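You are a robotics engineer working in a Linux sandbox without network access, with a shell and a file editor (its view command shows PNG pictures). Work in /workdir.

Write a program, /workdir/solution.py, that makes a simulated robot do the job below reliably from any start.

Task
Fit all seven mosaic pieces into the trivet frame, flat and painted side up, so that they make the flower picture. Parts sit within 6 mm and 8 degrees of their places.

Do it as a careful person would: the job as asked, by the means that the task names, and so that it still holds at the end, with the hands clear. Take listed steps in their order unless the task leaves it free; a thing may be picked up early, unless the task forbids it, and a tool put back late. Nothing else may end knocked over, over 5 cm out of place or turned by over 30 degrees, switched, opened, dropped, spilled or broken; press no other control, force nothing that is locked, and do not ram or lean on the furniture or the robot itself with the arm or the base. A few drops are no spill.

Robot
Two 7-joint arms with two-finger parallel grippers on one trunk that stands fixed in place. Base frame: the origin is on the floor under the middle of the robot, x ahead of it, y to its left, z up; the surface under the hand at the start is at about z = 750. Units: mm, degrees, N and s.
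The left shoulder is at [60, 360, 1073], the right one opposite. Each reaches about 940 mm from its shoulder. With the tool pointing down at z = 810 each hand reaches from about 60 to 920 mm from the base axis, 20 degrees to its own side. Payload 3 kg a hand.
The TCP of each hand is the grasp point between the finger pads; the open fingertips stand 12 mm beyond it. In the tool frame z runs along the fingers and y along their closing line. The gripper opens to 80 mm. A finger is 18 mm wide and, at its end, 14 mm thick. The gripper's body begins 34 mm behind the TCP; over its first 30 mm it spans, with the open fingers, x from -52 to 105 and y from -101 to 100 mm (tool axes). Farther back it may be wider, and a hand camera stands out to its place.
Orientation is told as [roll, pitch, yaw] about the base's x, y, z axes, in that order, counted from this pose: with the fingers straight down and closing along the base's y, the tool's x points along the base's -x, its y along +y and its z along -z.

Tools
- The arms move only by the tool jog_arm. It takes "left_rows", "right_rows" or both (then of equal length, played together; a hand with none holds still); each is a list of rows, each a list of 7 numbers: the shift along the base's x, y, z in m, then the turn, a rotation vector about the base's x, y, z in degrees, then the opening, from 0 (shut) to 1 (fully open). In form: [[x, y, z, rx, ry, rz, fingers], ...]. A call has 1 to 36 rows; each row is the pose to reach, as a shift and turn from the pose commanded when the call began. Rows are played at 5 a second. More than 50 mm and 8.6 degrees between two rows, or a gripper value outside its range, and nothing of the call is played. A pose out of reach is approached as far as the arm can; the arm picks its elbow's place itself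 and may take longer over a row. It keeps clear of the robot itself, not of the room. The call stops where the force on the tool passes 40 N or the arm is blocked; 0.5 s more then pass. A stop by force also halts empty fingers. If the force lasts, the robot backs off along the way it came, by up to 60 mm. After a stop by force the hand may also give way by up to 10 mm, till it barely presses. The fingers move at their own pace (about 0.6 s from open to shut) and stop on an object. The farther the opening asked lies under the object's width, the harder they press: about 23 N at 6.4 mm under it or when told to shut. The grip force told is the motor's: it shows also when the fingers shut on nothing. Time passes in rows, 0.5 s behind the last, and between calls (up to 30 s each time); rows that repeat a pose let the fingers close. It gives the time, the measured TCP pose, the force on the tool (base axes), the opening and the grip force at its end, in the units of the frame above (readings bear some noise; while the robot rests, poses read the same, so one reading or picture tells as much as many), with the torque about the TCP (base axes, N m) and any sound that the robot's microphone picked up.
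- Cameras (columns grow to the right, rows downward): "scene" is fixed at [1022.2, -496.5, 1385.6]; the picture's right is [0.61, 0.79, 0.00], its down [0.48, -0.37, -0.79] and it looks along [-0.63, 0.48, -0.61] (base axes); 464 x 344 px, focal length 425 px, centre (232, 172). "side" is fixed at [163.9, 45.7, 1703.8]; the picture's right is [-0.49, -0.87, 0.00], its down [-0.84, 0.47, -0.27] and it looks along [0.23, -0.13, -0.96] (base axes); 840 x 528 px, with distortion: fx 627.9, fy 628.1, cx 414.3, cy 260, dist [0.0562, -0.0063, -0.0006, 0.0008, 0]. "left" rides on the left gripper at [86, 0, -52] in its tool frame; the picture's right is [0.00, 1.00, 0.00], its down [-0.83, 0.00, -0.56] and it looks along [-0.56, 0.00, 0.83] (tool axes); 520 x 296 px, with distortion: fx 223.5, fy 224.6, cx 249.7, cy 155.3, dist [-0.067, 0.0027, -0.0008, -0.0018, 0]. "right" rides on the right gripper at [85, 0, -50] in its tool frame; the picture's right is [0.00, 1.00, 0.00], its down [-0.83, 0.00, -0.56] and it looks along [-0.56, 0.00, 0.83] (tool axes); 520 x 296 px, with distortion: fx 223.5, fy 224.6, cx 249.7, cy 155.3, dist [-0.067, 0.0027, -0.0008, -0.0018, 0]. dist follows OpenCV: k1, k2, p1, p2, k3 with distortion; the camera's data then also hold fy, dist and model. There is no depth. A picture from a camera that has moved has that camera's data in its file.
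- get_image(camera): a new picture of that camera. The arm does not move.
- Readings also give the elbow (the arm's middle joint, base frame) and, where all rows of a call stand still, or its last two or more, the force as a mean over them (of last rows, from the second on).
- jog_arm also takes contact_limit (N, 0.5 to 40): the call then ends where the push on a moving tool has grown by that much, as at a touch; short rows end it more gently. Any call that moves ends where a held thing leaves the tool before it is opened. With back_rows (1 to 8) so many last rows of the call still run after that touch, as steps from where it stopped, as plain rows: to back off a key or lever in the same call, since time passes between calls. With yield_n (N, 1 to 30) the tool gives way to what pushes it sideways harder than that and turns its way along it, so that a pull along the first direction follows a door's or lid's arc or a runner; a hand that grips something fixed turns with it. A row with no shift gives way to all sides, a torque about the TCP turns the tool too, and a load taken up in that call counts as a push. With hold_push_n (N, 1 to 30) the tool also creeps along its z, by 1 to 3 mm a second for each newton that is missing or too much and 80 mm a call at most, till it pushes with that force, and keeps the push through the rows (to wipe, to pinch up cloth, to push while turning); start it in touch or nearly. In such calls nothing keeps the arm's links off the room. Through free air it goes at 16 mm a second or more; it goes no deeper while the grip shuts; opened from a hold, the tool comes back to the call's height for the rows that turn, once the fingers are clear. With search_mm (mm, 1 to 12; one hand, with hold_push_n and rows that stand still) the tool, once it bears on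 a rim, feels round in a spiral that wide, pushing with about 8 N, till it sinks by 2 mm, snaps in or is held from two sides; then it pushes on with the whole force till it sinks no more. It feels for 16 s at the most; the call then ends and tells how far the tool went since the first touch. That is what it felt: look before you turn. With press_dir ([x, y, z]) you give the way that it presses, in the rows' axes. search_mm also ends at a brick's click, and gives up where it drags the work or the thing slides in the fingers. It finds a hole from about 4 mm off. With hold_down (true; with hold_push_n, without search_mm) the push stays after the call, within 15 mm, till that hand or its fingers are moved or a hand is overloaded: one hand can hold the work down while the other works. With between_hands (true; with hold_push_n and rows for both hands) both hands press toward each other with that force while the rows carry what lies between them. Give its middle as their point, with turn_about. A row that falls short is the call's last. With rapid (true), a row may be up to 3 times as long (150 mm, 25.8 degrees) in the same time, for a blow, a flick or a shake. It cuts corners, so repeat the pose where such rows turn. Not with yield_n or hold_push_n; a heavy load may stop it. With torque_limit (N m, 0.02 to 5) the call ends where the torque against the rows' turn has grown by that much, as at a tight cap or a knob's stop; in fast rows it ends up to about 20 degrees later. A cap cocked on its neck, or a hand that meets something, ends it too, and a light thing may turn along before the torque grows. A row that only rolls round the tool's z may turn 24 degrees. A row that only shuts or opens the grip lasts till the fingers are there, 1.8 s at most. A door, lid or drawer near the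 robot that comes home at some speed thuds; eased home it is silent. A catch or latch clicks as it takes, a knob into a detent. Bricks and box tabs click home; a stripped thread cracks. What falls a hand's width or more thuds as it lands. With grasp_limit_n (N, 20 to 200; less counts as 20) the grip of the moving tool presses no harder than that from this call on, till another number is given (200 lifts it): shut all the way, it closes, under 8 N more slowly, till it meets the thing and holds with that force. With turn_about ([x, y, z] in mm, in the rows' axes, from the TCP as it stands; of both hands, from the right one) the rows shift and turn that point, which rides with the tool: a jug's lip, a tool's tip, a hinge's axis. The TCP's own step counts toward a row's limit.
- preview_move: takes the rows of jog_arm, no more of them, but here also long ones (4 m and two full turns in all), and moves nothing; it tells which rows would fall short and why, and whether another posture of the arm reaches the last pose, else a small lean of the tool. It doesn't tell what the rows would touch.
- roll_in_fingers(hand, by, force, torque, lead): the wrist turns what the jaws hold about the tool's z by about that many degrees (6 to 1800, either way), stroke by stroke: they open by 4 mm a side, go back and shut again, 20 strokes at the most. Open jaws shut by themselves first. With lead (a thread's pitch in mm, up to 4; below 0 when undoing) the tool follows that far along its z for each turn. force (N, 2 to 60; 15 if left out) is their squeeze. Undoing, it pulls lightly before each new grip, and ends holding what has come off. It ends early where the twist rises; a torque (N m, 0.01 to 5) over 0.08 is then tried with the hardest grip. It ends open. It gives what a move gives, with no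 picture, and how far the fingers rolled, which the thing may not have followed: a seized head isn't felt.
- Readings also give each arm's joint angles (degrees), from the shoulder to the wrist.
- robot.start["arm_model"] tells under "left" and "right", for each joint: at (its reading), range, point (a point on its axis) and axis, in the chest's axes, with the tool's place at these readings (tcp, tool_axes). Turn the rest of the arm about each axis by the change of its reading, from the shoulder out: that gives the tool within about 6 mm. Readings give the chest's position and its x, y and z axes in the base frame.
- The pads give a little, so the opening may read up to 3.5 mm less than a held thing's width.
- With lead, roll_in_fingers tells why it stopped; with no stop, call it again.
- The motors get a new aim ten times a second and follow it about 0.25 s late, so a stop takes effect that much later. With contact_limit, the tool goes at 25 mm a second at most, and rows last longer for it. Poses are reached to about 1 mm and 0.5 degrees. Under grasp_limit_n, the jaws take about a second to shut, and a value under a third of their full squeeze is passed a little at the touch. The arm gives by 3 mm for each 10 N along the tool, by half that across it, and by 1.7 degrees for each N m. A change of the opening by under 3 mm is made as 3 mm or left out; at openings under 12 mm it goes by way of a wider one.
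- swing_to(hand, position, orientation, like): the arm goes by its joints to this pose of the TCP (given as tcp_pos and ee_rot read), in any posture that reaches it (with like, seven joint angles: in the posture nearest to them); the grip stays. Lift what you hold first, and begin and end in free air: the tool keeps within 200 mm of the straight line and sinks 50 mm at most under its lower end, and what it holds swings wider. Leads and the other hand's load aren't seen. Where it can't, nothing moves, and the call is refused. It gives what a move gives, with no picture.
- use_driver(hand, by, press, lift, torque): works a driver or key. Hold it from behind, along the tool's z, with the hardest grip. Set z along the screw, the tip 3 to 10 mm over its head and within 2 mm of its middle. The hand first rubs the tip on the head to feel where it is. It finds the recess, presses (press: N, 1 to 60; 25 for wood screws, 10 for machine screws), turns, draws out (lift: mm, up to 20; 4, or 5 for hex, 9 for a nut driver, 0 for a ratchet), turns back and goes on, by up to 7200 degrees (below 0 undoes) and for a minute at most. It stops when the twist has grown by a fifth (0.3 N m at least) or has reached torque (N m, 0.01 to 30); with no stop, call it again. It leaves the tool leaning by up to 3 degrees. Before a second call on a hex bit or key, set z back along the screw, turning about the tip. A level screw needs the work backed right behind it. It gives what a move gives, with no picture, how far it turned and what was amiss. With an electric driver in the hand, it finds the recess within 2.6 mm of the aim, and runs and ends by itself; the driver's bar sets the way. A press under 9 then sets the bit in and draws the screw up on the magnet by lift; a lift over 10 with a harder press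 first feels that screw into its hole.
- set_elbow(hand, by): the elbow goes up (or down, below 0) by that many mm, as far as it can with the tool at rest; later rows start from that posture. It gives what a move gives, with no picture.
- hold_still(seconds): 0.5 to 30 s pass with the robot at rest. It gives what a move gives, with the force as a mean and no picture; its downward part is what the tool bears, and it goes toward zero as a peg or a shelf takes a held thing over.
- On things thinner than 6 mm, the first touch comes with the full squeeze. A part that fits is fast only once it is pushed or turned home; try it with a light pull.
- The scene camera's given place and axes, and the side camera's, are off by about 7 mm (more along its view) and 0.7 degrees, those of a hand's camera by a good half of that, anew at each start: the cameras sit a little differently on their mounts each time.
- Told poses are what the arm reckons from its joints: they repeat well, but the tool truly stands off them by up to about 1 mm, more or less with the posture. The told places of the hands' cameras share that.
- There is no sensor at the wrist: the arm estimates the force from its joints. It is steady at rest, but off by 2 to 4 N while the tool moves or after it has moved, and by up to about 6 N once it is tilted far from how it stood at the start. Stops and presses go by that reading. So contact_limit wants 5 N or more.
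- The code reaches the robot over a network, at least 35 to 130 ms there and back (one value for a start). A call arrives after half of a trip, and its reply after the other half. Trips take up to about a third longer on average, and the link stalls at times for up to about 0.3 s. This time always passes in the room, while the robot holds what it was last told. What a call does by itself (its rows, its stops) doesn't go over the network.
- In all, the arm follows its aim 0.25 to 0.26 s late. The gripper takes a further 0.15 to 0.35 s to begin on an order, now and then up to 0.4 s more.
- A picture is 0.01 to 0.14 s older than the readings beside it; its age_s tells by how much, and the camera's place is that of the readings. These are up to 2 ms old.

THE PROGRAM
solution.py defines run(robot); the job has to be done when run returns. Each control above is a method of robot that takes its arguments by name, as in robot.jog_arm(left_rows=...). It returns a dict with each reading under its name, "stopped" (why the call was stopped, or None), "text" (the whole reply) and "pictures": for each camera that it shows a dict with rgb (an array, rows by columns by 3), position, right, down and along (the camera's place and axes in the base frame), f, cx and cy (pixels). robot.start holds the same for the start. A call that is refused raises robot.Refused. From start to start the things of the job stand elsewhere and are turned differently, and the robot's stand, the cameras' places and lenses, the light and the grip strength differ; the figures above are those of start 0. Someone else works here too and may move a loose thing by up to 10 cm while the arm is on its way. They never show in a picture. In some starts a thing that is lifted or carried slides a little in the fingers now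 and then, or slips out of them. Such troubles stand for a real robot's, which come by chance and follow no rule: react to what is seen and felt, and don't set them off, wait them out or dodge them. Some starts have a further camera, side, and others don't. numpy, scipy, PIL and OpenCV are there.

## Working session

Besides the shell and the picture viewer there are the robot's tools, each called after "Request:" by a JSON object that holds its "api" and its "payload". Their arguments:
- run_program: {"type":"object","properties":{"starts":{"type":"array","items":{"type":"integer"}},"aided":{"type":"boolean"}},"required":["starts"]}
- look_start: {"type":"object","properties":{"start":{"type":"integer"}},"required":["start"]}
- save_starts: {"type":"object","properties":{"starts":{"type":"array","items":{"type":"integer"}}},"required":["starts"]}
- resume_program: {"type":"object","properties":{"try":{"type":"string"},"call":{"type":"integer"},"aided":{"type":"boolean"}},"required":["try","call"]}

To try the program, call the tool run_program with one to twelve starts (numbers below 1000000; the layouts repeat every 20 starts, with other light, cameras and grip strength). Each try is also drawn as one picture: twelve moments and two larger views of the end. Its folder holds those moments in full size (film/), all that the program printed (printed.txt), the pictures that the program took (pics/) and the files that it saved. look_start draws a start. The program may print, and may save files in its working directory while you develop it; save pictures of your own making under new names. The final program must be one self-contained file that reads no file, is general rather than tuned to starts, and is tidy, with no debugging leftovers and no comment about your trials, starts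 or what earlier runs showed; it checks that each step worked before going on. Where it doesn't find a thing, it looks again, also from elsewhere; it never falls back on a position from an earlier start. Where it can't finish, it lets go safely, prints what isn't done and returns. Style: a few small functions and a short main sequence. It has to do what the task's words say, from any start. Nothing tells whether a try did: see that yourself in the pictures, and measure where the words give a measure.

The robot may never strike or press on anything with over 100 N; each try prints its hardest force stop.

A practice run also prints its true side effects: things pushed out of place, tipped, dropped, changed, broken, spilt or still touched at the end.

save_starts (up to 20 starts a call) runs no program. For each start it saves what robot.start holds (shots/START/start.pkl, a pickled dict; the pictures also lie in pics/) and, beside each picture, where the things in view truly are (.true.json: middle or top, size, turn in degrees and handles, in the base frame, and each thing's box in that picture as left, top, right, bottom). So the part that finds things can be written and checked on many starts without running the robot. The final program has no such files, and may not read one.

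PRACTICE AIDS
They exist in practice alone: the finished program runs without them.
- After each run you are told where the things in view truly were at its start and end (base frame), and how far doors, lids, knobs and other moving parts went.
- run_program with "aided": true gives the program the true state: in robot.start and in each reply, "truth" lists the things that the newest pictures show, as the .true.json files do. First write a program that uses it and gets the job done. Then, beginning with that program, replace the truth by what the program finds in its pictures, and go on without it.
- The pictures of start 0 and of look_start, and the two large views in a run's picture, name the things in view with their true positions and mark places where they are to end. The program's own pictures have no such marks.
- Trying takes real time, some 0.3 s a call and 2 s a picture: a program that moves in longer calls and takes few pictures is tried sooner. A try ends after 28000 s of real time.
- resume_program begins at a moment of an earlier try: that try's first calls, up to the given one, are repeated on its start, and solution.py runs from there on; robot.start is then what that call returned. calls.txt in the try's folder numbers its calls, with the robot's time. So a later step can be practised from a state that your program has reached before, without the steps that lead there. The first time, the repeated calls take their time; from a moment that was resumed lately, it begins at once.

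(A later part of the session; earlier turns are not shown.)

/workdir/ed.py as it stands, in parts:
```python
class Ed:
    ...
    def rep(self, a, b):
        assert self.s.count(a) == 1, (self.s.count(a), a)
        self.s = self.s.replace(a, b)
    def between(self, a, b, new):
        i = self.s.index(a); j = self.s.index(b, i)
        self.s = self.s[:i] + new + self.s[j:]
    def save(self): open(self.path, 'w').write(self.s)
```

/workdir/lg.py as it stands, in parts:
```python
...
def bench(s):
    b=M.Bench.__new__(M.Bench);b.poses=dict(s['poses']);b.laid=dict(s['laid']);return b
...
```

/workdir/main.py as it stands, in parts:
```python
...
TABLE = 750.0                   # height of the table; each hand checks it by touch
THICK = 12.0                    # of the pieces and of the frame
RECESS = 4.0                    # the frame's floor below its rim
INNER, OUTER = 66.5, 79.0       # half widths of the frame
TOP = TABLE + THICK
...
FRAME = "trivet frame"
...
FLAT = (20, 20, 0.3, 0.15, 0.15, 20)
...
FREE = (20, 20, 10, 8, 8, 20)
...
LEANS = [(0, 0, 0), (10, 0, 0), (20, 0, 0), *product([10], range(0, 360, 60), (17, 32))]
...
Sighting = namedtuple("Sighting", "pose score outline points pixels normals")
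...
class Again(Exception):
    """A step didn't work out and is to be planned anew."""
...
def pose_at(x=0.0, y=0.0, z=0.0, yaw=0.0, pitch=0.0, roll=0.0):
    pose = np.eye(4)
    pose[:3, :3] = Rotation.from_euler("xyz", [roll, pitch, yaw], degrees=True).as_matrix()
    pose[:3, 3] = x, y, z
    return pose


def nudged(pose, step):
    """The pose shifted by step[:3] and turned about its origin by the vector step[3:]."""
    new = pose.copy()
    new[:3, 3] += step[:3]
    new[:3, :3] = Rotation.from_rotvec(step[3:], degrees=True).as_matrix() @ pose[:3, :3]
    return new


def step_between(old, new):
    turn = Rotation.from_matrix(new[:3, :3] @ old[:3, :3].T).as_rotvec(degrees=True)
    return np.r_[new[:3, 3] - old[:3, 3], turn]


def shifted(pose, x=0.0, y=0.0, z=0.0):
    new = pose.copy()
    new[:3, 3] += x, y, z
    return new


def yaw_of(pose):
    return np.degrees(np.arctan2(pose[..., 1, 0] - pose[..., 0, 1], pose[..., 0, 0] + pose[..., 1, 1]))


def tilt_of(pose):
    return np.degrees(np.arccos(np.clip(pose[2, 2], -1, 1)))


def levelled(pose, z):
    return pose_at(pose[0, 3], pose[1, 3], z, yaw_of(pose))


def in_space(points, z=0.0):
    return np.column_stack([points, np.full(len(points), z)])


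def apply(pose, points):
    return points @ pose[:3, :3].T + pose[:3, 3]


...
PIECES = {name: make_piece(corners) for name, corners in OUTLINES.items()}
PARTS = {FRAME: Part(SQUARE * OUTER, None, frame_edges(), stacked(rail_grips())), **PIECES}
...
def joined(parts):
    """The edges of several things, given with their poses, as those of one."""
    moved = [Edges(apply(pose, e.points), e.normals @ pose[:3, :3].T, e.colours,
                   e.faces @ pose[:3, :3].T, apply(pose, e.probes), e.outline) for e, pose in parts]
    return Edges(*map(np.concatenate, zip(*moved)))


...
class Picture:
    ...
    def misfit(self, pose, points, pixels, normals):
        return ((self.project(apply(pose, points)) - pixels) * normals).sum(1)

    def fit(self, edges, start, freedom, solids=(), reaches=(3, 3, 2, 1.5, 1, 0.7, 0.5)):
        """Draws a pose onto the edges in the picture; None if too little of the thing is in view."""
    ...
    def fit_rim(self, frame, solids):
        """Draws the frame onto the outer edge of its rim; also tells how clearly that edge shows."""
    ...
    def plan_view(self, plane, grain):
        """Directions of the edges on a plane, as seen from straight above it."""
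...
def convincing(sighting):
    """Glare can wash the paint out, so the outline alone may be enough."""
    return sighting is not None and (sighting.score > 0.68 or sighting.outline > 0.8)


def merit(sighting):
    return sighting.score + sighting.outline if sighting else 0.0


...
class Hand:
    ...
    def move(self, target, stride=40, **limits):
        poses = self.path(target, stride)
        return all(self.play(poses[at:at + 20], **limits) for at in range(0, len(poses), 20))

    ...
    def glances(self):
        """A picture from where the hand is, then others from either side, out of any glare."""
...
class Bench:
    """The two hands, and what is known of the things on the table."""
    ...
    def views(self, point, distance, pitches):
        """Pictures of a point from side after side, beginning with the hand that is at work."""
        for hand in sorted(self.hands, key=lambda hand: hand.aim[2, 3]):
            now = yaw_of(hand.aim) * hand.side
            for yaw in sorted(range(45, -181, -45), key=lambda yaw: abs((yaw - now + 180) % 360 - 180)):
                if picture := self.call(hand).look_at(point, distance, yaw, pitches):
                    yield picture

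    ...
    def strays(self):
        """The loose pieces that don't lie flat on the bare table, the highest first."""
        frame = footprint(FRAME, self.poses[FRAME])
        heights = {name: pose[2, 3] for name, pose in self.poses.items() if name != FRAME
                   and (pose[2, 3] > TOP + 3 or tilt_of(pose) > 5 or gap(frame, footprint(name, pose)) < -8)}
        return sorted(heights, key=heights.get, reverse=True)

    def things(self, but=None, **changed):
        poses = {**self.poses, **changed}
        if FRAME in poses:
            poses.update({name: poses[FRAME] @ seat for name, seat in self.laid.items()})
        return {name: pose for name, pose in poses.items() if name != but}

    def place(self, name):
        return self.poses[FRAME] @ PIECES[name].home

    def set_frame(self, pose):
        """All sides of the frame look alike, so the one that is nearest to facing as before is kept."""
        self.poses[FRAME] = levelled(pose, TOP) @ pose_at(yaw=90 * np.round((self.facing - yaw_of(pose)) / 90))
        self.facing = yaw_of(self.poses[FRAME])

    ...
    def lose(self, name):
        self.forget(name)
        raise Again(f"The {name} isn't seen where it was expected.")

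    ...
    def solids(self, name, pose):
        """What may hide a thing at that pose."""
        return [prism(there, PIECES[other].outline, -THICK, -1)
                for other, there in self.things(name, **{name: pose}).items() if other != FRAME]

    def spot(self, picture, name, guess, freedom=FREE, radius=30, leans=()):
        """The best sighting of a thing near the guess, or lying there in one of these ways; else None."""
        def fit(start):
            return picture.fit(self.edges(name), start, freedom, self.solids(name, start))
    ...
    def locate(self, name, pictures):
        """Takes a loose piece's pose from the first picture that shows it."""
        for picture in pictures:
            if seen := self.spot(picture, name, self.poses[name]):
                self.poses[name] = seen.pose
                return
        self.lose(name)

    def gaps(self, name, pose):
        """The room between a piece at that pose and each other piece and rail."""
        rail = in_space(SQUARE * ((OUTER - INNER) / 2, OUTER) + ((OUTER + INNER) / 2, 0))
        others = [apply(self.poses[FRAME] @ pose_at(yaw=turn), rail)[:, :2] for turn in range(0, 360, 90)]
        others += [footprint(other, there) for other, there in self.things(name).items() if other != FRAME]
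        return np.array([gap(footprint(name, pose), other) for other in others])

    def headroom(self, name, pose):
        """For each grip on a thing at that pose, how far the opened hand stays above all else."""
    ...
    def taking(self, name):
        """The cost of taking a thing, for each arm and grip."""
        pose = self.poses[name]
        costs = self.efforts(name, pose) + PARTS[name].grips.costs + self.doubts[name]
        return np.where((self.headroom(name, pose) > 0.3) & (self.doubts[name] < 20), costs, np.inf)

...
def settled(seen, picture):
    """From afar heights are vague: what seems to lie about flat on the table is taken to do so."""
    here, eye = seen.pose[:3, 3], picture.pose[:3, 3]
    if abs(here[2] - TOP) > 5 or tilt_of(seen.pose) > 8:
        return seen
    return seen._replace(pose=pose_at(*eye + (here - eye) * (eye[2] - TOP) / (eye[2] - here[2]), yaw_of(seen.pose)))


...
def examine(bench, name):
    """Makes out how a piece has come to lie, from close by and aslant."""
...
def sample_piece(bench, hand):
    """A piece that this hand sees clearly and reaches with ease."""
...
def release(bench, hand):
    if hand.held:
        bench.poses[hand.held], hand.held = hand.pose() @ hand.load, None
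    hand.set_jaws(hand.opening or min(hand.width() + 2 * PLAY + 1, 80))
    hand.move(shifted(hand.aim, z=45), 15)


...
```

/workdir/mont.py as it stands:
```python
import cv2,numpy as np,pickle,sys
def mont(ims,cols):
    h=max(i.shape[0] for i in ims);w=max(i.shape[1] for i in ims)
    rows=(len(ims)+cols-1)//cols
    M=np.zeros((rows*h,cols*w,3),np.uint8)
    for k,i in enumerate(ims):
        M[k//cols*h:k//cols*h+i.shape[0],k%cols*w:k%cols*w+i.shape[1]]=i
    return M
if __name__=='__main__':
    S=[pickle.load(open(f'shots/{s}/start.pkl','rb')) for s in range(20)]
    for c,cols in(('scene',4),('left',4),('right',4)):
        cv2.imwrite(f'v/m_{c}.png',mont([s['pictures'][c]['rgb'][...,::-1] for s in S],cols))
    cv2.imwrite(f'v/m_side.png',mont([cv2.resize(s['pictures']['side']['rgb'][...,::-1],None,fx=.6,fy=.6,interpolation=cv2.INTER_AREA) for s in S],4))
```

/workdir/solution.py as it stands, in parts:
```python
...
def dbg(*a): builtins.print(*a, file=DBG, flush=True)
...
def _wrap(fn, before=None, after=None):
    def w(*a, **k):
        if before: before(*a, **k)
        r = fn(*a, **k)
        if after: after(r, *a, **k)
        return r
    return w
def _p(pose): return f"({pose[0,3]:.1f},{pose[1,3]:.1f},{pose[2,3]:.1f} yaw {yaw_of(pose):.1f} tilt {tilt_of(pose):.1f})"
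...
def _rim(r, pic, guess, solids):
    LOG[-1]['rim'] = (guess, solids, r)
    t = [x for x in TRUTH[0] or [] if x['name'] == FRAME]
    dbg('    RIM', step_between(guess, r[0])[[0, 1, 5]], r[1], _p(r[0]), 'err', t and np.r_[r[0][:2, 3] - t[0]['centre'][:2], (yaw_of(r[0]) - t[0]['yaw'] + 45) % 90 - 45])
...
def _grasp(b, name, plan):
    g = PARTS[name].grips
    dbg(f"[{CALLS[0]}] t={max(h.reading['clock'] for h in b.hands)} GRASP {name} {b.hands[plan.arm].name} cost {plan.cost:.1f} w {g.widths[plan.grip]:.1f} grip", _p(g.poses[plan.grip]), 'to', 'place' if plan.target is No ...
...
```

```bash
cd /workdir && sed -n 800,1200p main.py; cat debug.txt; cat ed.py; cat sh.sh
```

```text
        if picture := bench.call(hand).look_at(middle[:3, 3], 290, yaw):
            seen = bench.spot(picture, FRAME, middle, FLAT, 240)
            if convincing(seen) and len(seen.points) > 200:
                yield FRAME, seen
            for name in bench.loose():
                leans = LEANS if turn >= len(OUTLOOKS) and name not in bench.poses else ()
                if convincing(seen := bench.spot(picture, name, middle, FREE, 240, leans)):
                    yield name, settled(seen, picture)


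def settled(seen, picture):
    """From afar heights are vague: what seems to lie about flat on the table is taken to do so."""
    here, eye = seen.pose[:3, 3], picture.pose[:3, 3]
    if abs(here[2] - TOP) > 5 or tilt_of(seen.pose) > 8:
        return seen
    return seen._replace(pose=pose_at(*eye + (here - eye) * (eye[2] - TOP) / (eye[2] - here[2]), yaw_of(seen.pose)))


def adopt(bench, found):
    """Gives each thing its best sighting. A faint one counts only on a free spot of the table."""
    sure = set(bench.laid)
    for name, seen in sorted(found, key=lambda pair: (pair[0] != FRAME, -merit(pair[1]))):
        taken = [pose for other, pose in bench.things(FRAME).items() if other in sure]
        free = seen.pose[2, 3] == TOP and all(norm((seen.pose - pose)[:3, 3]) > 22 for pose in taken)
        if name not in sure and (name == FRAME or free or seen.score > 0.85):
            bench.poses[name] = seen.pose
            sure.add(name)
            if name == FRAME:
                bench.set_frame(seen.pose)


def survey(bench):
    """Looks over the table till all things are accounted for. What isn't seen stays where it was."""
    found, known = [], bench.poses
    for turn in range(2 * len(OUTLOOKS)):
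        for hand in bench.hands:
            found += sightings(bench, hand, turn)
        bench.poses = dict(known)
        adopt(bench, found)
        if FRAME not in bench.poses and turn >= len(OUTLOOKS) - 1:
            bench.laid = {}
        missing = [name for name in [FRAME, *bench.loose()] if name not in bench.poses]
        if not missing:
            break
    if FRAME in missing or (missing and missing[0] == bench.loose()[0] and not bench.strays()):
        raise Stuck("Not found: " + ", ".join(missing) + ".")
    if bench.zone is None:
        bench.origin = bench.poses[FRAME][:2, 3]
        bench.zone = hull([footprint(name, pose) for name, pose in bench.poses.items()])


def examine(bench, name):
    """Makes out how a piece has come to lie, from close by and aslant."""
    guess, best = bench.things()[name], None
    for picture in islice(bench.views(guess[:3, 3], 150, (0, 15)), 4):
        best = max(best, bench.spot(picture, name, guess, FREE, 70, LEANS), key=merit)
        if merit(best) > 1.7:
            break
    if not convincing(best):
        bench.lose(name)
    bench.note(name, best.pose)


def inspect(bench):
    """Measures from above how the frame stands and how each laid piece sits in it."""
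    for picture in islice(bench.views(bench.poses[FRAME][:3, 3], 175, (28, 20)), 3):
        seen = bench.spot(picture, FRAME, bench.poses[FRAME], FLAT)
        guess = levelled(seen.pose if seen else bench.poses[FRAME], TOP)
        frame, clarity = picture.fit_rim(guess, bench.solids(FRAME, guess))
        if seen or clarity.min() > 2:
            break
    else:
        bench.lose(FRAME)
    bench.set_frame(frame)
    for name in bench.strays():
        bench.note(name, bench.poses[name])
    for name in list(bench.laid):
        if convincing(seen := bench.spot(picture, name, bench.things()[name], FLAT, 5)):
            bench.note(name, seen.pose)
        elif not bench.strays():
            examine(bench, name)


def sample_piece(bench, hand):
    """A piece that this hand sees clearly and reaches with ease."""
    for turn in range(len(OUTLOOKS)):
        found = [(merit(seen) - hand.effort(pose_at(*seen.pose[:3, 3])) / 10, name, seen.pose)
                 for name, seen in sightings(bench, hand, turn) if name != FRAME]
        worth, name, pose = max(found, key=lambda option: option[0], default=(0, None, None))
        if worth > 1.4:
            return name, levelled(pose, TOP)
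    raise Stuck(f"The {hand.name} hand finds no piece within its reach.")


def calibrate(bench, hand):
    """Feels the height of a piece, then finds from all round it how the camera truly sits."""
    name, pose = sample_piece(bench, hand)
    height_error, shots = hand.touch(pose[:3, 3]), []
    hand.go(shifted(hand.aim, z=40))
    for distance, yaw in ((230, -20), (140, 30), (140, -40), (140, -110)):
        picture = hand.look_at(pose[:3, 3], distance, yaw)
        if picture and (seen := bench.spot(picture, name, pose, LEVEL)):
            shots.append((picture, picture.pose, seen))

    def misfits(values):
        lying = nudged(pose, np.r_[values[6:8], height_error, 0, 0, values[8]])
        errors = [values[:6] / (10, 10, 20, 1, 1, 1)]
        for picture, told, seen in shots:
            picture.pose = told @ nudged(np.eye(4), values[:6])
            errors.append(picture.misfit(lying, seen.points, seen.pixels, seen.normals))
        return np.concatenate(errors)

    result = least_squares(misfits, np.zeros(9))
    if len(shots) < 3 or result.fun.std() > 0.7:
        raise Again(f"The {hand.name} camera's pictures of the {name} don't agree.")
    hand.height_error, hand.mount = height_error, nudged(np.eye(4), result.x[:6])
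    hand.aim, hand.calibrated = shifted(hand.aim, z=-height_error), True


# ---------------------------------------------------------------------------- moving the things

def grasp(bench, name, plan):
    """Shuts the fingers on a thing, after a close look if it is a piece. Returns the hand."""
    hand, grips = bench.call(bench.hands[plan.arm]), PARTS[name].grips
    grip, width = grips.poses[plan.grip], grips.widths[plan.grip]
    bench.attempt = name, plan
    hand.opening = width + 2 * PLAY
    hand.go(shifted(bench.poses[name] @ grip, z=40))
    if name != FRAME:
        bench.locate(name, hand.glances())
    if bench.taking(name)[plan.arm, plan.grip] == np.inf:
        raise Again(f"The {name} can't be taken as planned.")
    hand.go(bench.poses[name] @ pose_at(z=12) @ grip, 15)
    if hand.ease(bench.poses[name] @ grip) > 1.2:
        raise Again(f"The fingers met something beside the {name}.")
    hand.set_jaws(0)
    if not width - 5 < hand.width() < width + 1.5:
        raise Again(f"The fingers didn't get a proper hold of the {name}.")
    hand.held, hand.load, hand.source = name, inv(hand.pose()) @ bench.poses[name], hand.aim
    return hand


def carry(bench, hand, target):
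    """Takes the held piece, just clear of everything, to above the target."""
    def overhang(pose):
        return 50 * np.sin(np.radians(tilt_of(pose)))
    pose, others = hand.pose() @ hand.load, bench.things(hand.held).values()
    height = max(TOP + THICK - RECESS, *(other[2, 3] + overhang(other) for other in others)) + THICK + 8
    hand.go(shifted(hand.aim, z=max(height + overhang(pose) - pose[2, 3], 0)), 12)
    hand.go(levelled(target, height) @ inv(hand.load), 25)


def check_load(bench, hand):
    """Sees how the piece sits in the fingers by now, and returns the picture."""
    for picture in hand.glances() if hand.holds_piece() else []:
        if seen := bench.spot(picture, hand.held, hand.pose() @ hand.load):
            bench.poses[hand.held], hand.load = seen.pose, inv(hand.pose()) @ seen.pose
            return picture
    raise Again(f"The {hand.held} isn't seen in the fingers.")


def release(bench, hand):
    if hand.held:
        bench.poses[hand.held], hand.held = hand.pose() @ hand.load, None
    hand.set_jaws(hand.opening or min(hand.width() + 2 * PLAY + 1, 80))
    hand.move(shifted(hand.aim, z=45), 15)


def set_down(bench, name, plan):
    """Moves a piece to a free spot on the table."""
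    hand = grasp(bench, name, plan)
    carry(bench, hand, plan.target)
    check_load(bench, hand)
    if hand.ease(shifted(plan.target, z=-1) @ inv(hand.load)) > 4:
        bench.shunned.append(footprint(name, plan.target))
        raise Again(f"The {name} came down on something.")
    release(bench, hand)
    bench.locate(name, hand.glances())


def follow_mosaic(bench, picture):
    """Places the frame by the laid pieces, as this hand sees them."""
    if bench.laid:
        edges = joined([(PIECES[name].edges, seat) for name, seat in bench.laid.items()])
        seen = picture.fit(edges, bench.poses[FRAME], SHIFTING, bench.solids(FRAME, bench.poses[FRAME]))
        if convincing(seen) and len(seen.points) > 150:
            bench.set_frame(seen.pose)


def lay(bench, name, plan):
    """Lowers a piece into its place, eases it against the walls and lets go."""
    hand, drop = grasp(bench, name, plan), bench.drops(name)[plan.grip]
    for _ in range(2):
        carry(bench, hand, bench.place(name))
        follow_mosaic(bench, check_load(bench, hand))
        way_in, unheld = entry(bench, name), inv(hand.load)
        hand.go(shifted(way_in, z=THICK + 3) @ unheld, 5)
        if hand.ease(shifted(way_in, z=max(drop, 1.5)) @ unheld) < 1.5:
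            break
    else:
        raise Again(f"The {name} doesn't go in.")
    if drop < 2.5:
        hand.ease(shifted(snug(bench, name), z=max(drop, 1.5)) @ unheld)
        hand.ease(shifted(snug(bench, name), z=drop or -0.7) @ unheld)
    release(bench, hand)


def slide(bench, name, target):
    """Presses lightly on a piece with the fingertips and draws it to the target."""
    point = bench.poses[name][:3, 3]
    hand = bench.call(min(bench.hands, key=lambda hand: hand.effort(shifted(pose_at(*point), z=TIP))))
    hand.touch(point)
    hand.move(shifted(hand.aim, *target[:2, 3] - point[:2]), 2, hold_push_n=6)
    bench.poses[name] = shifted(bench.poses[name], *hand.aim[:2, 3] - point[:2])
    hand.move(shifted(hand.aim, z=45))
    examine(bench, name)


def draw_frame_near(bench):
    """Slides the frame a little closer, should some place in it be out of reach."""
    target, swept = plan_frame(bench)
    if np.allclose(target, bench.poses[FRAME]):
        return
    for name in in_the_way(bench, swept):
        plan = plan_aside(bench, name, 0, [swept])
        if plan.cost == np.inf:
            return
        set_down(bench, name, plan)
    plan = cheapest(bench.taking(FRAME) + bench.efforts(FRAME, target))
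    if plan.cost < np.inf:
        hand = grasp(bench, FRAME, plan)
        hand.go(shifted(hand.aim, *(target - bench.poses[FRAME])[:2, 3]), 5)
        release(bench, hand)
        inspect(bench)


def advance(bench):
    """Clears away a stray piece, or else brings the next piece into its place or nearer to it."""
    strays = bench.strays()
    if not strays:
        draw_frame_near(bench)
    name = [*strays, *bench.loose()][0]
    if name not in bench.poses:
        raise Again(f"The {name} has yet to be found.")
    due = name == bench.loose()[0] and len(strays) < 2
    plan = plan_piece(bench, name) if due else plan_aside(bench, name, 0)
    if plan.cost == np.inf:
        slide(bench, name, plan_slide(bench, name))
    elif plan.target is None:
        lay(bench, name, plan)
    else:
        set_down(bench, name, plan)
    bench.attempt, bench.doubts[name][:] = None, 0


def let_go(bench):
    """Puts back a piece that a hand still holds, and lifts both hands clear."""
    for hand in bench.hands:
        if hand.held or hand.aim[2, 3] < TOP + 45:
            hand.set_jaws(hand.opening)
            if hand.holds_piece():
                hand.move(shifted(hand.aim, z=max(hand.source[2, 3] + 30 - hand.aim[2, 3], 0)), 12)
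                hand.move(shifted(hand.source, z=30), 25)
                hand.ease(shifted(hand.source, z=-4))
            release(bench, hand)


def doubt(bench):
    """Makes grips like the one that has just failed dearer; a second failure rules them out."""
    if bench.attempt:
        (name, plan), bench.attempt = bench.attempt, None
        turns = PARTS[name].grips.poses[:, :3, :3]
        bench.doubts[name] += 8 * (np.abs(turns[:, :, 1] @ turns[plan.grip, :, 1]) > 0.99)
        bench.doubts[name][plan.arm] += 4 * np.isclose(turns, turns[plan.grip]).all((1, 2))


def assemble(bench):
    for hand in bench.hands:
        if not hand.calibrated:
            calibrate(bench, hand)
    survey(bench)
    for _ in range(5 * len(PIECES)):
        for name in bench.strays():
            examine(bench, name)
        inspect(bench)
        if not bench.loose():
            return
        advance(bench)
    raise Stuck("Some pieces can't be brought to sit right.")


def run(robot):
    bench = Bench(robot)
    for _ in range(20):
        try:
            assemble(bench)
            break
        except Again as trouble:
            print(trouble)
            doubt(bench)
        except (Stuck, robot.Refused) as trouble:
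            print(trouble)
            break
        finally:
            let_go(bench)
    for hand in bench.hands:
        hand.park()
    print("Not laid: " + ", ".join(bench.loose()) + "." if bench.loose() else "The mosaic is complete.")


# ======== debug
import pickle, time, builtins
np.set_printoptions(suppress=True, precision=1, linewidth=200)
LOG = []; CALLS = [0]; TRUTH = [None]; DBG = open('dbg.txt', 'w')
def dbg(*a): builtins.print(*a, file=DBG, flush=True)
def print(*a): builtins.print(f'[{CALLS[0]}]', *[str(x)[:110] for x in a]); dbg('!!!', *a)
def _wrap(fn, before=None, after=None):
    def w(*a, **k):
        if before: before(*a, **k)
        r = fn(*a, **k)
        if after: after(r, *a, **k)
        return r
    return w
def _p(pose): return f"({pose[0,3]:.1f},{pose[1,3]:.1f},{pose[2,3]:.1f} yaw {yaw_of(pose):.1f} tilt {tilt_of(pose):.1f})"
def _look(r, h):
    LOG.append(dict(hand=h.name, pic=Picture(r.lens, r.pose.copy(), r.fingers), tool=h.pose(), spots=[], truth=TRUTH[0], call=CALLS[0], rim=None)); LOG[-1]['pic'].rgb = None
Hand.look = _wrap(Hand.look, None, _look)
def _play(r, h, poses, **k):
    if h.reading['stopped'] or not r: dbg(f"    [{CALLS[0]}] stop:", str(h.reading['stopped'])[:90], step_between(poses[-1], h.pose()), h.reading[h.name + '_contact_force'], 'w', h.width())
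Hand.play = _wrap(Hand.play, None, _play)
Hand.ease = _wrap(Hand.ease, None, lambda r, h, t: dbg(f"    [{CALLS[0]}] ease", step_between(t, h.pose()), 'F', h.reading[h.name + '_contact_force'], 'w', h.width()))
_spot = Bench.spot
def _spot2(b, pic, name, guess, *a):
    rec = dict(name=name, guess=guess, poses=dict(b.poses), laid=dict(b.laid), seen=None, args=a); LOG[-1]['spots'].append(rec)
    r = rec['seen'] = _spot(b, pic, name, guess, *a)
    far = len(a) > 1 and a[1] == 240
    if r: dbg(f"    pic{len(LOG)-1} {name:13} {r.score:.2f}/{r.outline:.2f} n{len(r.points)}", '' if far else step_between(guess, r.pose), _p(r.pose))
    elif not far: dbg(f"    pic{len(LOG)-1} {name:13} NONE")
    return r
Bench.spot = _spot2
def _rim(r, pic, guess, solids):
    LOG[-1]['rim'] = (guess, solids, r)
    t = [x for x in TRUTH[0] or [] if x['name'] == FRAME]
    dbg('    RIM', step_between(guess, r[0])[[0, 1, 5]], r[1], _p(r[0]), 'err', t and np.r_[r[0][:2, 3] - t[0]['centre'][:2], (yaw_of(r[0]) - t[0]['yaw'] + 45) % 90 - 45])
Picture.fit_rim = _wrap(Picture.fit_rim, None, _rim)
def _grasp(b, name, plan):
    g = PARTS[name].grips
    dbg(f"[{CALLS[0]}] t={max(h.reading['clock'] for h in b.hands)} GRASP {name} {b.hands[plan.arm].name} cost {plan.cost:.1f} w {g.widths[plan.grip]:.1f} grip", _p(g.poses[plan.grip]), 'to', 'place' if plan.target is None else _p(plan.target))
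grasp = _wrap(grasp, _grasp, lambda h, *a: dbg('    width', h.width(), h.reading[h.name + '_gripper_force'], 'yaw', round(yaw_of(h.aim))))
entry = _wrap(entry, None, lambda r, b, n: dbg('    entry', step_between(PIECES[n].home, inv(b.poses[FRAME]) @ r), 'gap', b.gaps(n, r).min().round(1)))
_fm = follow_mosaic
def follow_mosaic(b, pic):
    old = b.poses[FRAME]; _fm(b, pic); dbg('    follow', step_between(old, b.poses[FRAME])[[0, 1, 5]])
slide = _wrap(slide, lambda b, n, t: print('SLIDE', n, _p(b.poses[n]), (t - b.poses[n])[:2, 3]))
examine = _wrap(examine, lambda b, n: dbg(f'[{CALLS[0]}] EXAMINE', n), lambda r, b, n: dbg('    ->', 'laid' if n in b.laid else 'LOOSE', step_between(b.place(n), b.things()[n])))
survey = _wrap(survey, None, lambda r, b: dbg(f'[{CALLS[0]}] SURVEY', *[f"\n    {n} {_p(p)}" for n, p in b.poses.items()], list(b.laid)))
calibrate = _wrap(calibrate, None, lambda r, b, h: dbg('CALIB', h.name, round(h.height_error, 2), step_between(np.eye(4), h.mount).round(2).tolist()))
inspect = _wrap(inspect, None, lambda r, b: dbg('    LAID', *[f"{n[:5]}{step_between(PIECES[n].home, s)[[0, 1, 5]]}" for n, s in b.laid.items()], 'strays', b.strays()))
_run = run
def run(robot):
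    t = time.time()
    class R:
        start = robot.start; Refused = robot.Refused
        def jog_arm(self, **k): CALLS[0] += 1; return robot.jog_arm(**k)
        def get_image(self, **k):
            CALLS[0] += 1; r = robot.get_image(**k); TRUTH[0] = r.get('truth'); return r
    try: _run(R())
    finally:
        pickle.dump([{**d, 'pic': vars(d['pic']), 'spots': [{**s, 'seen': s['seen'] and tuple(s['seen'])} for s in d['spots']]} for d in LOG], open('log.pkl', 'wb'))
        print('real', round(time.time() - t), 'cpu', round(time.process_time()), 'pictures', len(LOG))
class Ed:
    def __init__(self, path='main.py'): self.path = path; self.s = open(path).read()
    def rep(self, a, b):
        assert self.s.count(a) == 1, (self.s.count(a), a)
        self.s = self.s.replace(a, b)
    def between(self, a, b, new):
        i = self.s.index(a); j = self.s.index(b, i)
        self.s = self.s[:i] + new + self.s[j:]
    def save(self): open(self.path, 'w').write(self.s)
#!/bin/bash
# sh.sh RUN from to : compact view of dbg between call numbers
awk -v a=$2 -v b=$3 '{ if (match($0, /^ *\[[0-9]+\]/)) { s=$0; sub(/^ *\[/,"",s); sub(/\].*/,"",s); c=s+0 } if (c>=a && c<=b) print }' runs/$1/dbg.txt | grep -vE "pic[0-9]+ .* n[0-9]+  \(" | sed 's/stopped in row [0-9]* ([a-z]* hand): //; s/the force on the tool changed by as much as was asked;[a-z ]*/touch /' | cut -c1-170
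```

```bash
cd /workdir && cp main.py main_v3.py && cat > e20.py <<'EOF'
from ed import Ed
e = Ed()
e.rep('''TOP = TABLE + THICK
''', '''TOP = TABLE + THICK             # of the frame, and of a piece on the table
SEATED = TOP + THICK - RECESS   # the top of a piece in the frame
''')
e.rep('"pose score outline points pixels normals")', '"pose score outline picture points pixels normals")')
e.rep('''        return Sighting(nudged(start, step), good.mean(), good[shown.outline].mean(),
                        shown.points[good], pixels[good], normals[good])
''', '''        score, outline = good.sum() / max(len(good), 180), good[shown.outline].sum() / max(shown.outline.sum(), 90)
        return Sighting(nudged(start, step), score, outline, self, shown.points[good], pixels[good], normals[good])
''')
e.between('    def fit_rim(', '    def plan_view(', '')
e.rep('''def merit(sighting):''', '''def merit(sighting):''')
e.rep('''def footprint(name, pose):''', '''def seated(pose):
    """Whether a piece lies flat on the frame's floor."""
    return abs(pose[2, 3] - SEATED) < 1.6 and tilt_of(pose) < 2.5


def footprint(name, pose):''')
e.rep('''        if roomy and norm(error[:2]) < 4 and error[5] < 5 and error[2] < 1.6 and tilt_of(seat) < 2.5:''',
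      '''        if roomy and seated(pose) and norm(error[:2]) < 4 and error[5] < 5:''')
e.between('    def edges(self, name):', '    def solids(', '''    def mosaic(self):
        return joined([(PIECES[name].edges, seat) for name, seat in self.laid.items()])

    def edges(self, name):
        """A thing's edges. As the frame fills up, the pieces in it show best where it is."""
        return self.mosaic() if name == FRAME and len(self.laid) > 1 else PARTS[name].edges

''')
e.between('    def locate(self', '    def gaps(', '''    def seek(self, name, pictures, *latitude):
        """The best sighting of a thing in these pictures, which are taken only till one is clear."""
        best = None
        for picture in pictures:
            best = max(best, self.spot(picture, name, self.things()[name], *latitude), key=merit)
            if merit(best) > 1.7:
                break
        if not convincing(best):
            self.lose(name)
        return best

''')
e.rep('''    def headroom(self, name, pose):''', '''    def headroom(self, name, pose, margin=1.5):''')
e.rep('''(beyond < INNER - OUTER - 1.5)
            room = np.where(beyond < 1.5,''', '''(beyond < INNER - OUTER - margin)
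            room = np.where(beyond < margin,''')
e.rep('pose_at(*1.2 * walls)', 'pose_at(*1.6 * walls)')
e.rep('len(seen.points) > 200:', 'len(seen.points) > 180:')
e.rep('settled(seen, picture)\n\n\ndef settled(seen, picture):', 'settled(seen)\n\n\ndef settled(seen):')
e.rep('here, eye = seen.pose[:3, 3], picture.pose[:3, 3]', 'here, eye = seen.pose[:3, 3], seen.picture.pose[:3, 3]')
e.between('def examine(bench', 'def sample_piece(', '''def examine(bench, name):
    """Makes out how a piece has come to lie, from close by and aslant."""
    pictures = bench.views(bench.things()[name][:3, 3], 150, (0, 15))
    return bench.seek(name, islice(pictures, 4), FREE, 70, LEANS).pose


def inspect(bench):
    """Measures from above how the frame stands and how the pieces sit in it."""
    whole = bench.seek(FRAME, islice(bench.views(bench.poses[FRAME][:3, 3], 175, (28, 20)), 4), FLAT)
    bench.set_frame(whole.pose)
    poses = {name: pose for name, pose in bench.things(FRAME).items() if seated(pose)}
    uncovered = all(name in poses for name in bench.strays())
    for name, pose in poses.items():
        if convincing(seen := bench.spot(whole.picture, name, levelled(pose, SEATED), FLAT, 5)):
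            poses[name] = seen.pose
        elif uncovered and name in bench.laid:
            poses[name] = examine(bench, name)
    bench.enclose([footprint(name, pose) for name, pose in poses.items() if seated(pose)])
    for name, pose in poses.items():
        bench.note(name, pose)


''')
e.rep('''    def note(self, name, pose):''', '''    def enclose(self, footprints):
        """Shifts the frame's pose so that none of these pokes through a wall."""
        corners = apply(inv(self.poses[FRAME]), in_space(np.vstack([self.poses[FRAME][:2, 3], *footprints])))[:, :2]
        excess = np.maximum(corners.max(0) - INNER, 0) + np.minimum(corners.min(0) + INNER, 0)
        self.set_frame(self.poses[FRAME] @ pose_at(*excess.clip(-2, 2)))

    def note(self, name, pose):''')
e.rep('''            shots.append((picture, picture.pose, seen))''', '''            shots.append((picture.pose, seen))''')
e.rep('''        for picture, told, seen in shots:
            picture.pose = told @ nudged(np.eye(4), values[:6])
            errors.append(picture.misfit(''', '''        for told, seen in shots:
            seen.picture.pose = told @ nudged(np.eye(4), values[:6])
            errors.append(seen.picture.misfit(''')
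e.rep('''        bench.locate(name, hand.glances())
    if bench.taking(name)[plan.arm, plan.grip] == np.inf:
        raise Again(f"The {name} can't be taken as planned.")''', '''        bench.poses[name] = bench.seek(name, hand.glances()).pose
    if bench.headroom(name, bench.poses[name], 0.5)[plan.grip] < 0:
        raise Again(f"There is no room to take the {name} as planned.")''')
e.rep('''    height = max(TOP + THICK - RECESS, *(''', '''    height = max(SEATED, *(''')
e.rep('''    release(bench, hand)
    bench.locate(name, hand.glances())''', '''    release(bench, hand)
    bench.poses[name] = bench.seek(name, hand.glances()).pose''')
e.rep('''        edges = joined([(PIECES[name].edges, seat) for name, seat in bench.laid.items()])
        seen = picture.fit(edges, bench''', '''        seen = picture.fit(bench.mosaic(), bench''')
e.rep('''    hand.move(shifted(hand.aim, z=45))
    examine(bench, name)
''', '''    hand.move(shifted(hand.aim, z=45))
    bench.poses[name] = examine(bench, name)
''')
e.rep('''        for name in bench.strays():
            examine(bench, name)
        inspect(bench)''', '''        for name in bench.strays():
            bench.poses[name] = examine(bench, name)
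        inspect(bench)''')
e.save()

d = Ed('debug.txt')
d.between('def _rim(', 'def _grasp(', '')
d.rep("examine = _wrap(examine, lambda b, n: dbg(f'[{CALLS[0]}] EXAMINE', n), lambda r, b, n: dbg('    ->', 'laid' if n in b.laid else 'LOOSE', step_between(b.place(n), b.things()[n])))",
      "examine = _wrap(examine, lambda b, n: dbg(f'[{CALLS[0]}] EXAMINE', n), lambda r, b, n: dbg('    ->', _p(r), 'seated' if seated(r) else 'NOT SEATED', step_between(b.place(n), r) if FRAME in b.poses else ''))")
d.rep("inspect = _wrap(inspect, None, lambda r, b: dbg('    LAID',", '''def _ferr(b):
    t = [x for x in TRUTH[0] or [] if x['name'] == FRAME]; f = b.poses[FRAME]
    return t and np.r_[f[:2, 3] - t[0]['centre'][:2], (yaw_of(f) - t[0]['yaw'] + 45) % 90 - 45]
_enc = Bench.enclose
def _enc2(b, f):
    old = b.poses[FRAME]; _enc(b, f); dbg('    enclose', (b.poses[FRAME] - old)[:2, 3], 'frame err', _ferr(b))
Bench.enclose = _enc2
inspect = _wrap(inspect, None, lambda r, b: dbg('    LAID',''')
d.rep("s['seen'] and tuple(s['seen'])", "s['seen'] and tuple(s['seen']._replace(picture=None))")
d.save()
EOF
python e20.py && cat main.py debug.txt > solution.py && python -c "import solution" && grep -n "locate" main.py; cat lg.py
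```

```text
import sys,pickle,glob,cv2,numpy as np,types
import main as M,draw
from mont import mont
np.set_printoptions(suppress=True,precision=2,linewidth=200)
def load(run):
    L=pickle.load(open(f'runs/{run}/log.pkl','rb'))
    for d in L:
        d['pic']=M.Picture(d['pic']['lens'],d['pic']['pose'],d['pic']['fingers'])
        for s in d['spots']: s['seen']=s['seen'] and M.Sighting(*s['seen'])
    return L
def bench(s):
    b=M.Bench.__new__(M.Bench);b.poses=dict(s['poses']);b.laid=dict(s['laid']);return b
def solids(b,name,guess):
    return [M.prism(p,M.PIECES[o].outline,-M.THICK,-1) for o,p in b.things(name,**{name:guess}).items() if o!=M.FRAME]
def show(d,which=None,k=2):
    items=[]
    for i,s in enumerate(d['spots']):
        if which is not None and i not in which: continue
        b=bench(s);seen=s['seen'] or b.sight(d['pic'],s['name'],s['guess'],M.FREE)
        if seen is None: print('none',s['name']);continue
        if not s['seen']: print('unconv',s['name'],seen.score,seen.outline,M.step_between(s['guess'],seen.pose))
        items.append((b.edges(s['name']),seen,solids(b,s['name'],seen.pose)))
    return draw.overlay(d['pic'],items,M,k)
if __name__=='__main__':
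    L=load(sys.argv[1]);ims=[]
    for a in sys.argv[2:]:
        k,*w=map(int,a.split(':'));ims+=[cv2.resize(L[k]['pic'].lens['rgb'][...,::-1],None,fx=2,fy=2,interpolation=cv2.INTER_CUBIC),show(L[k],w or None)]
    cv2.imwrite('v/a.png',mont(ims,2))
```

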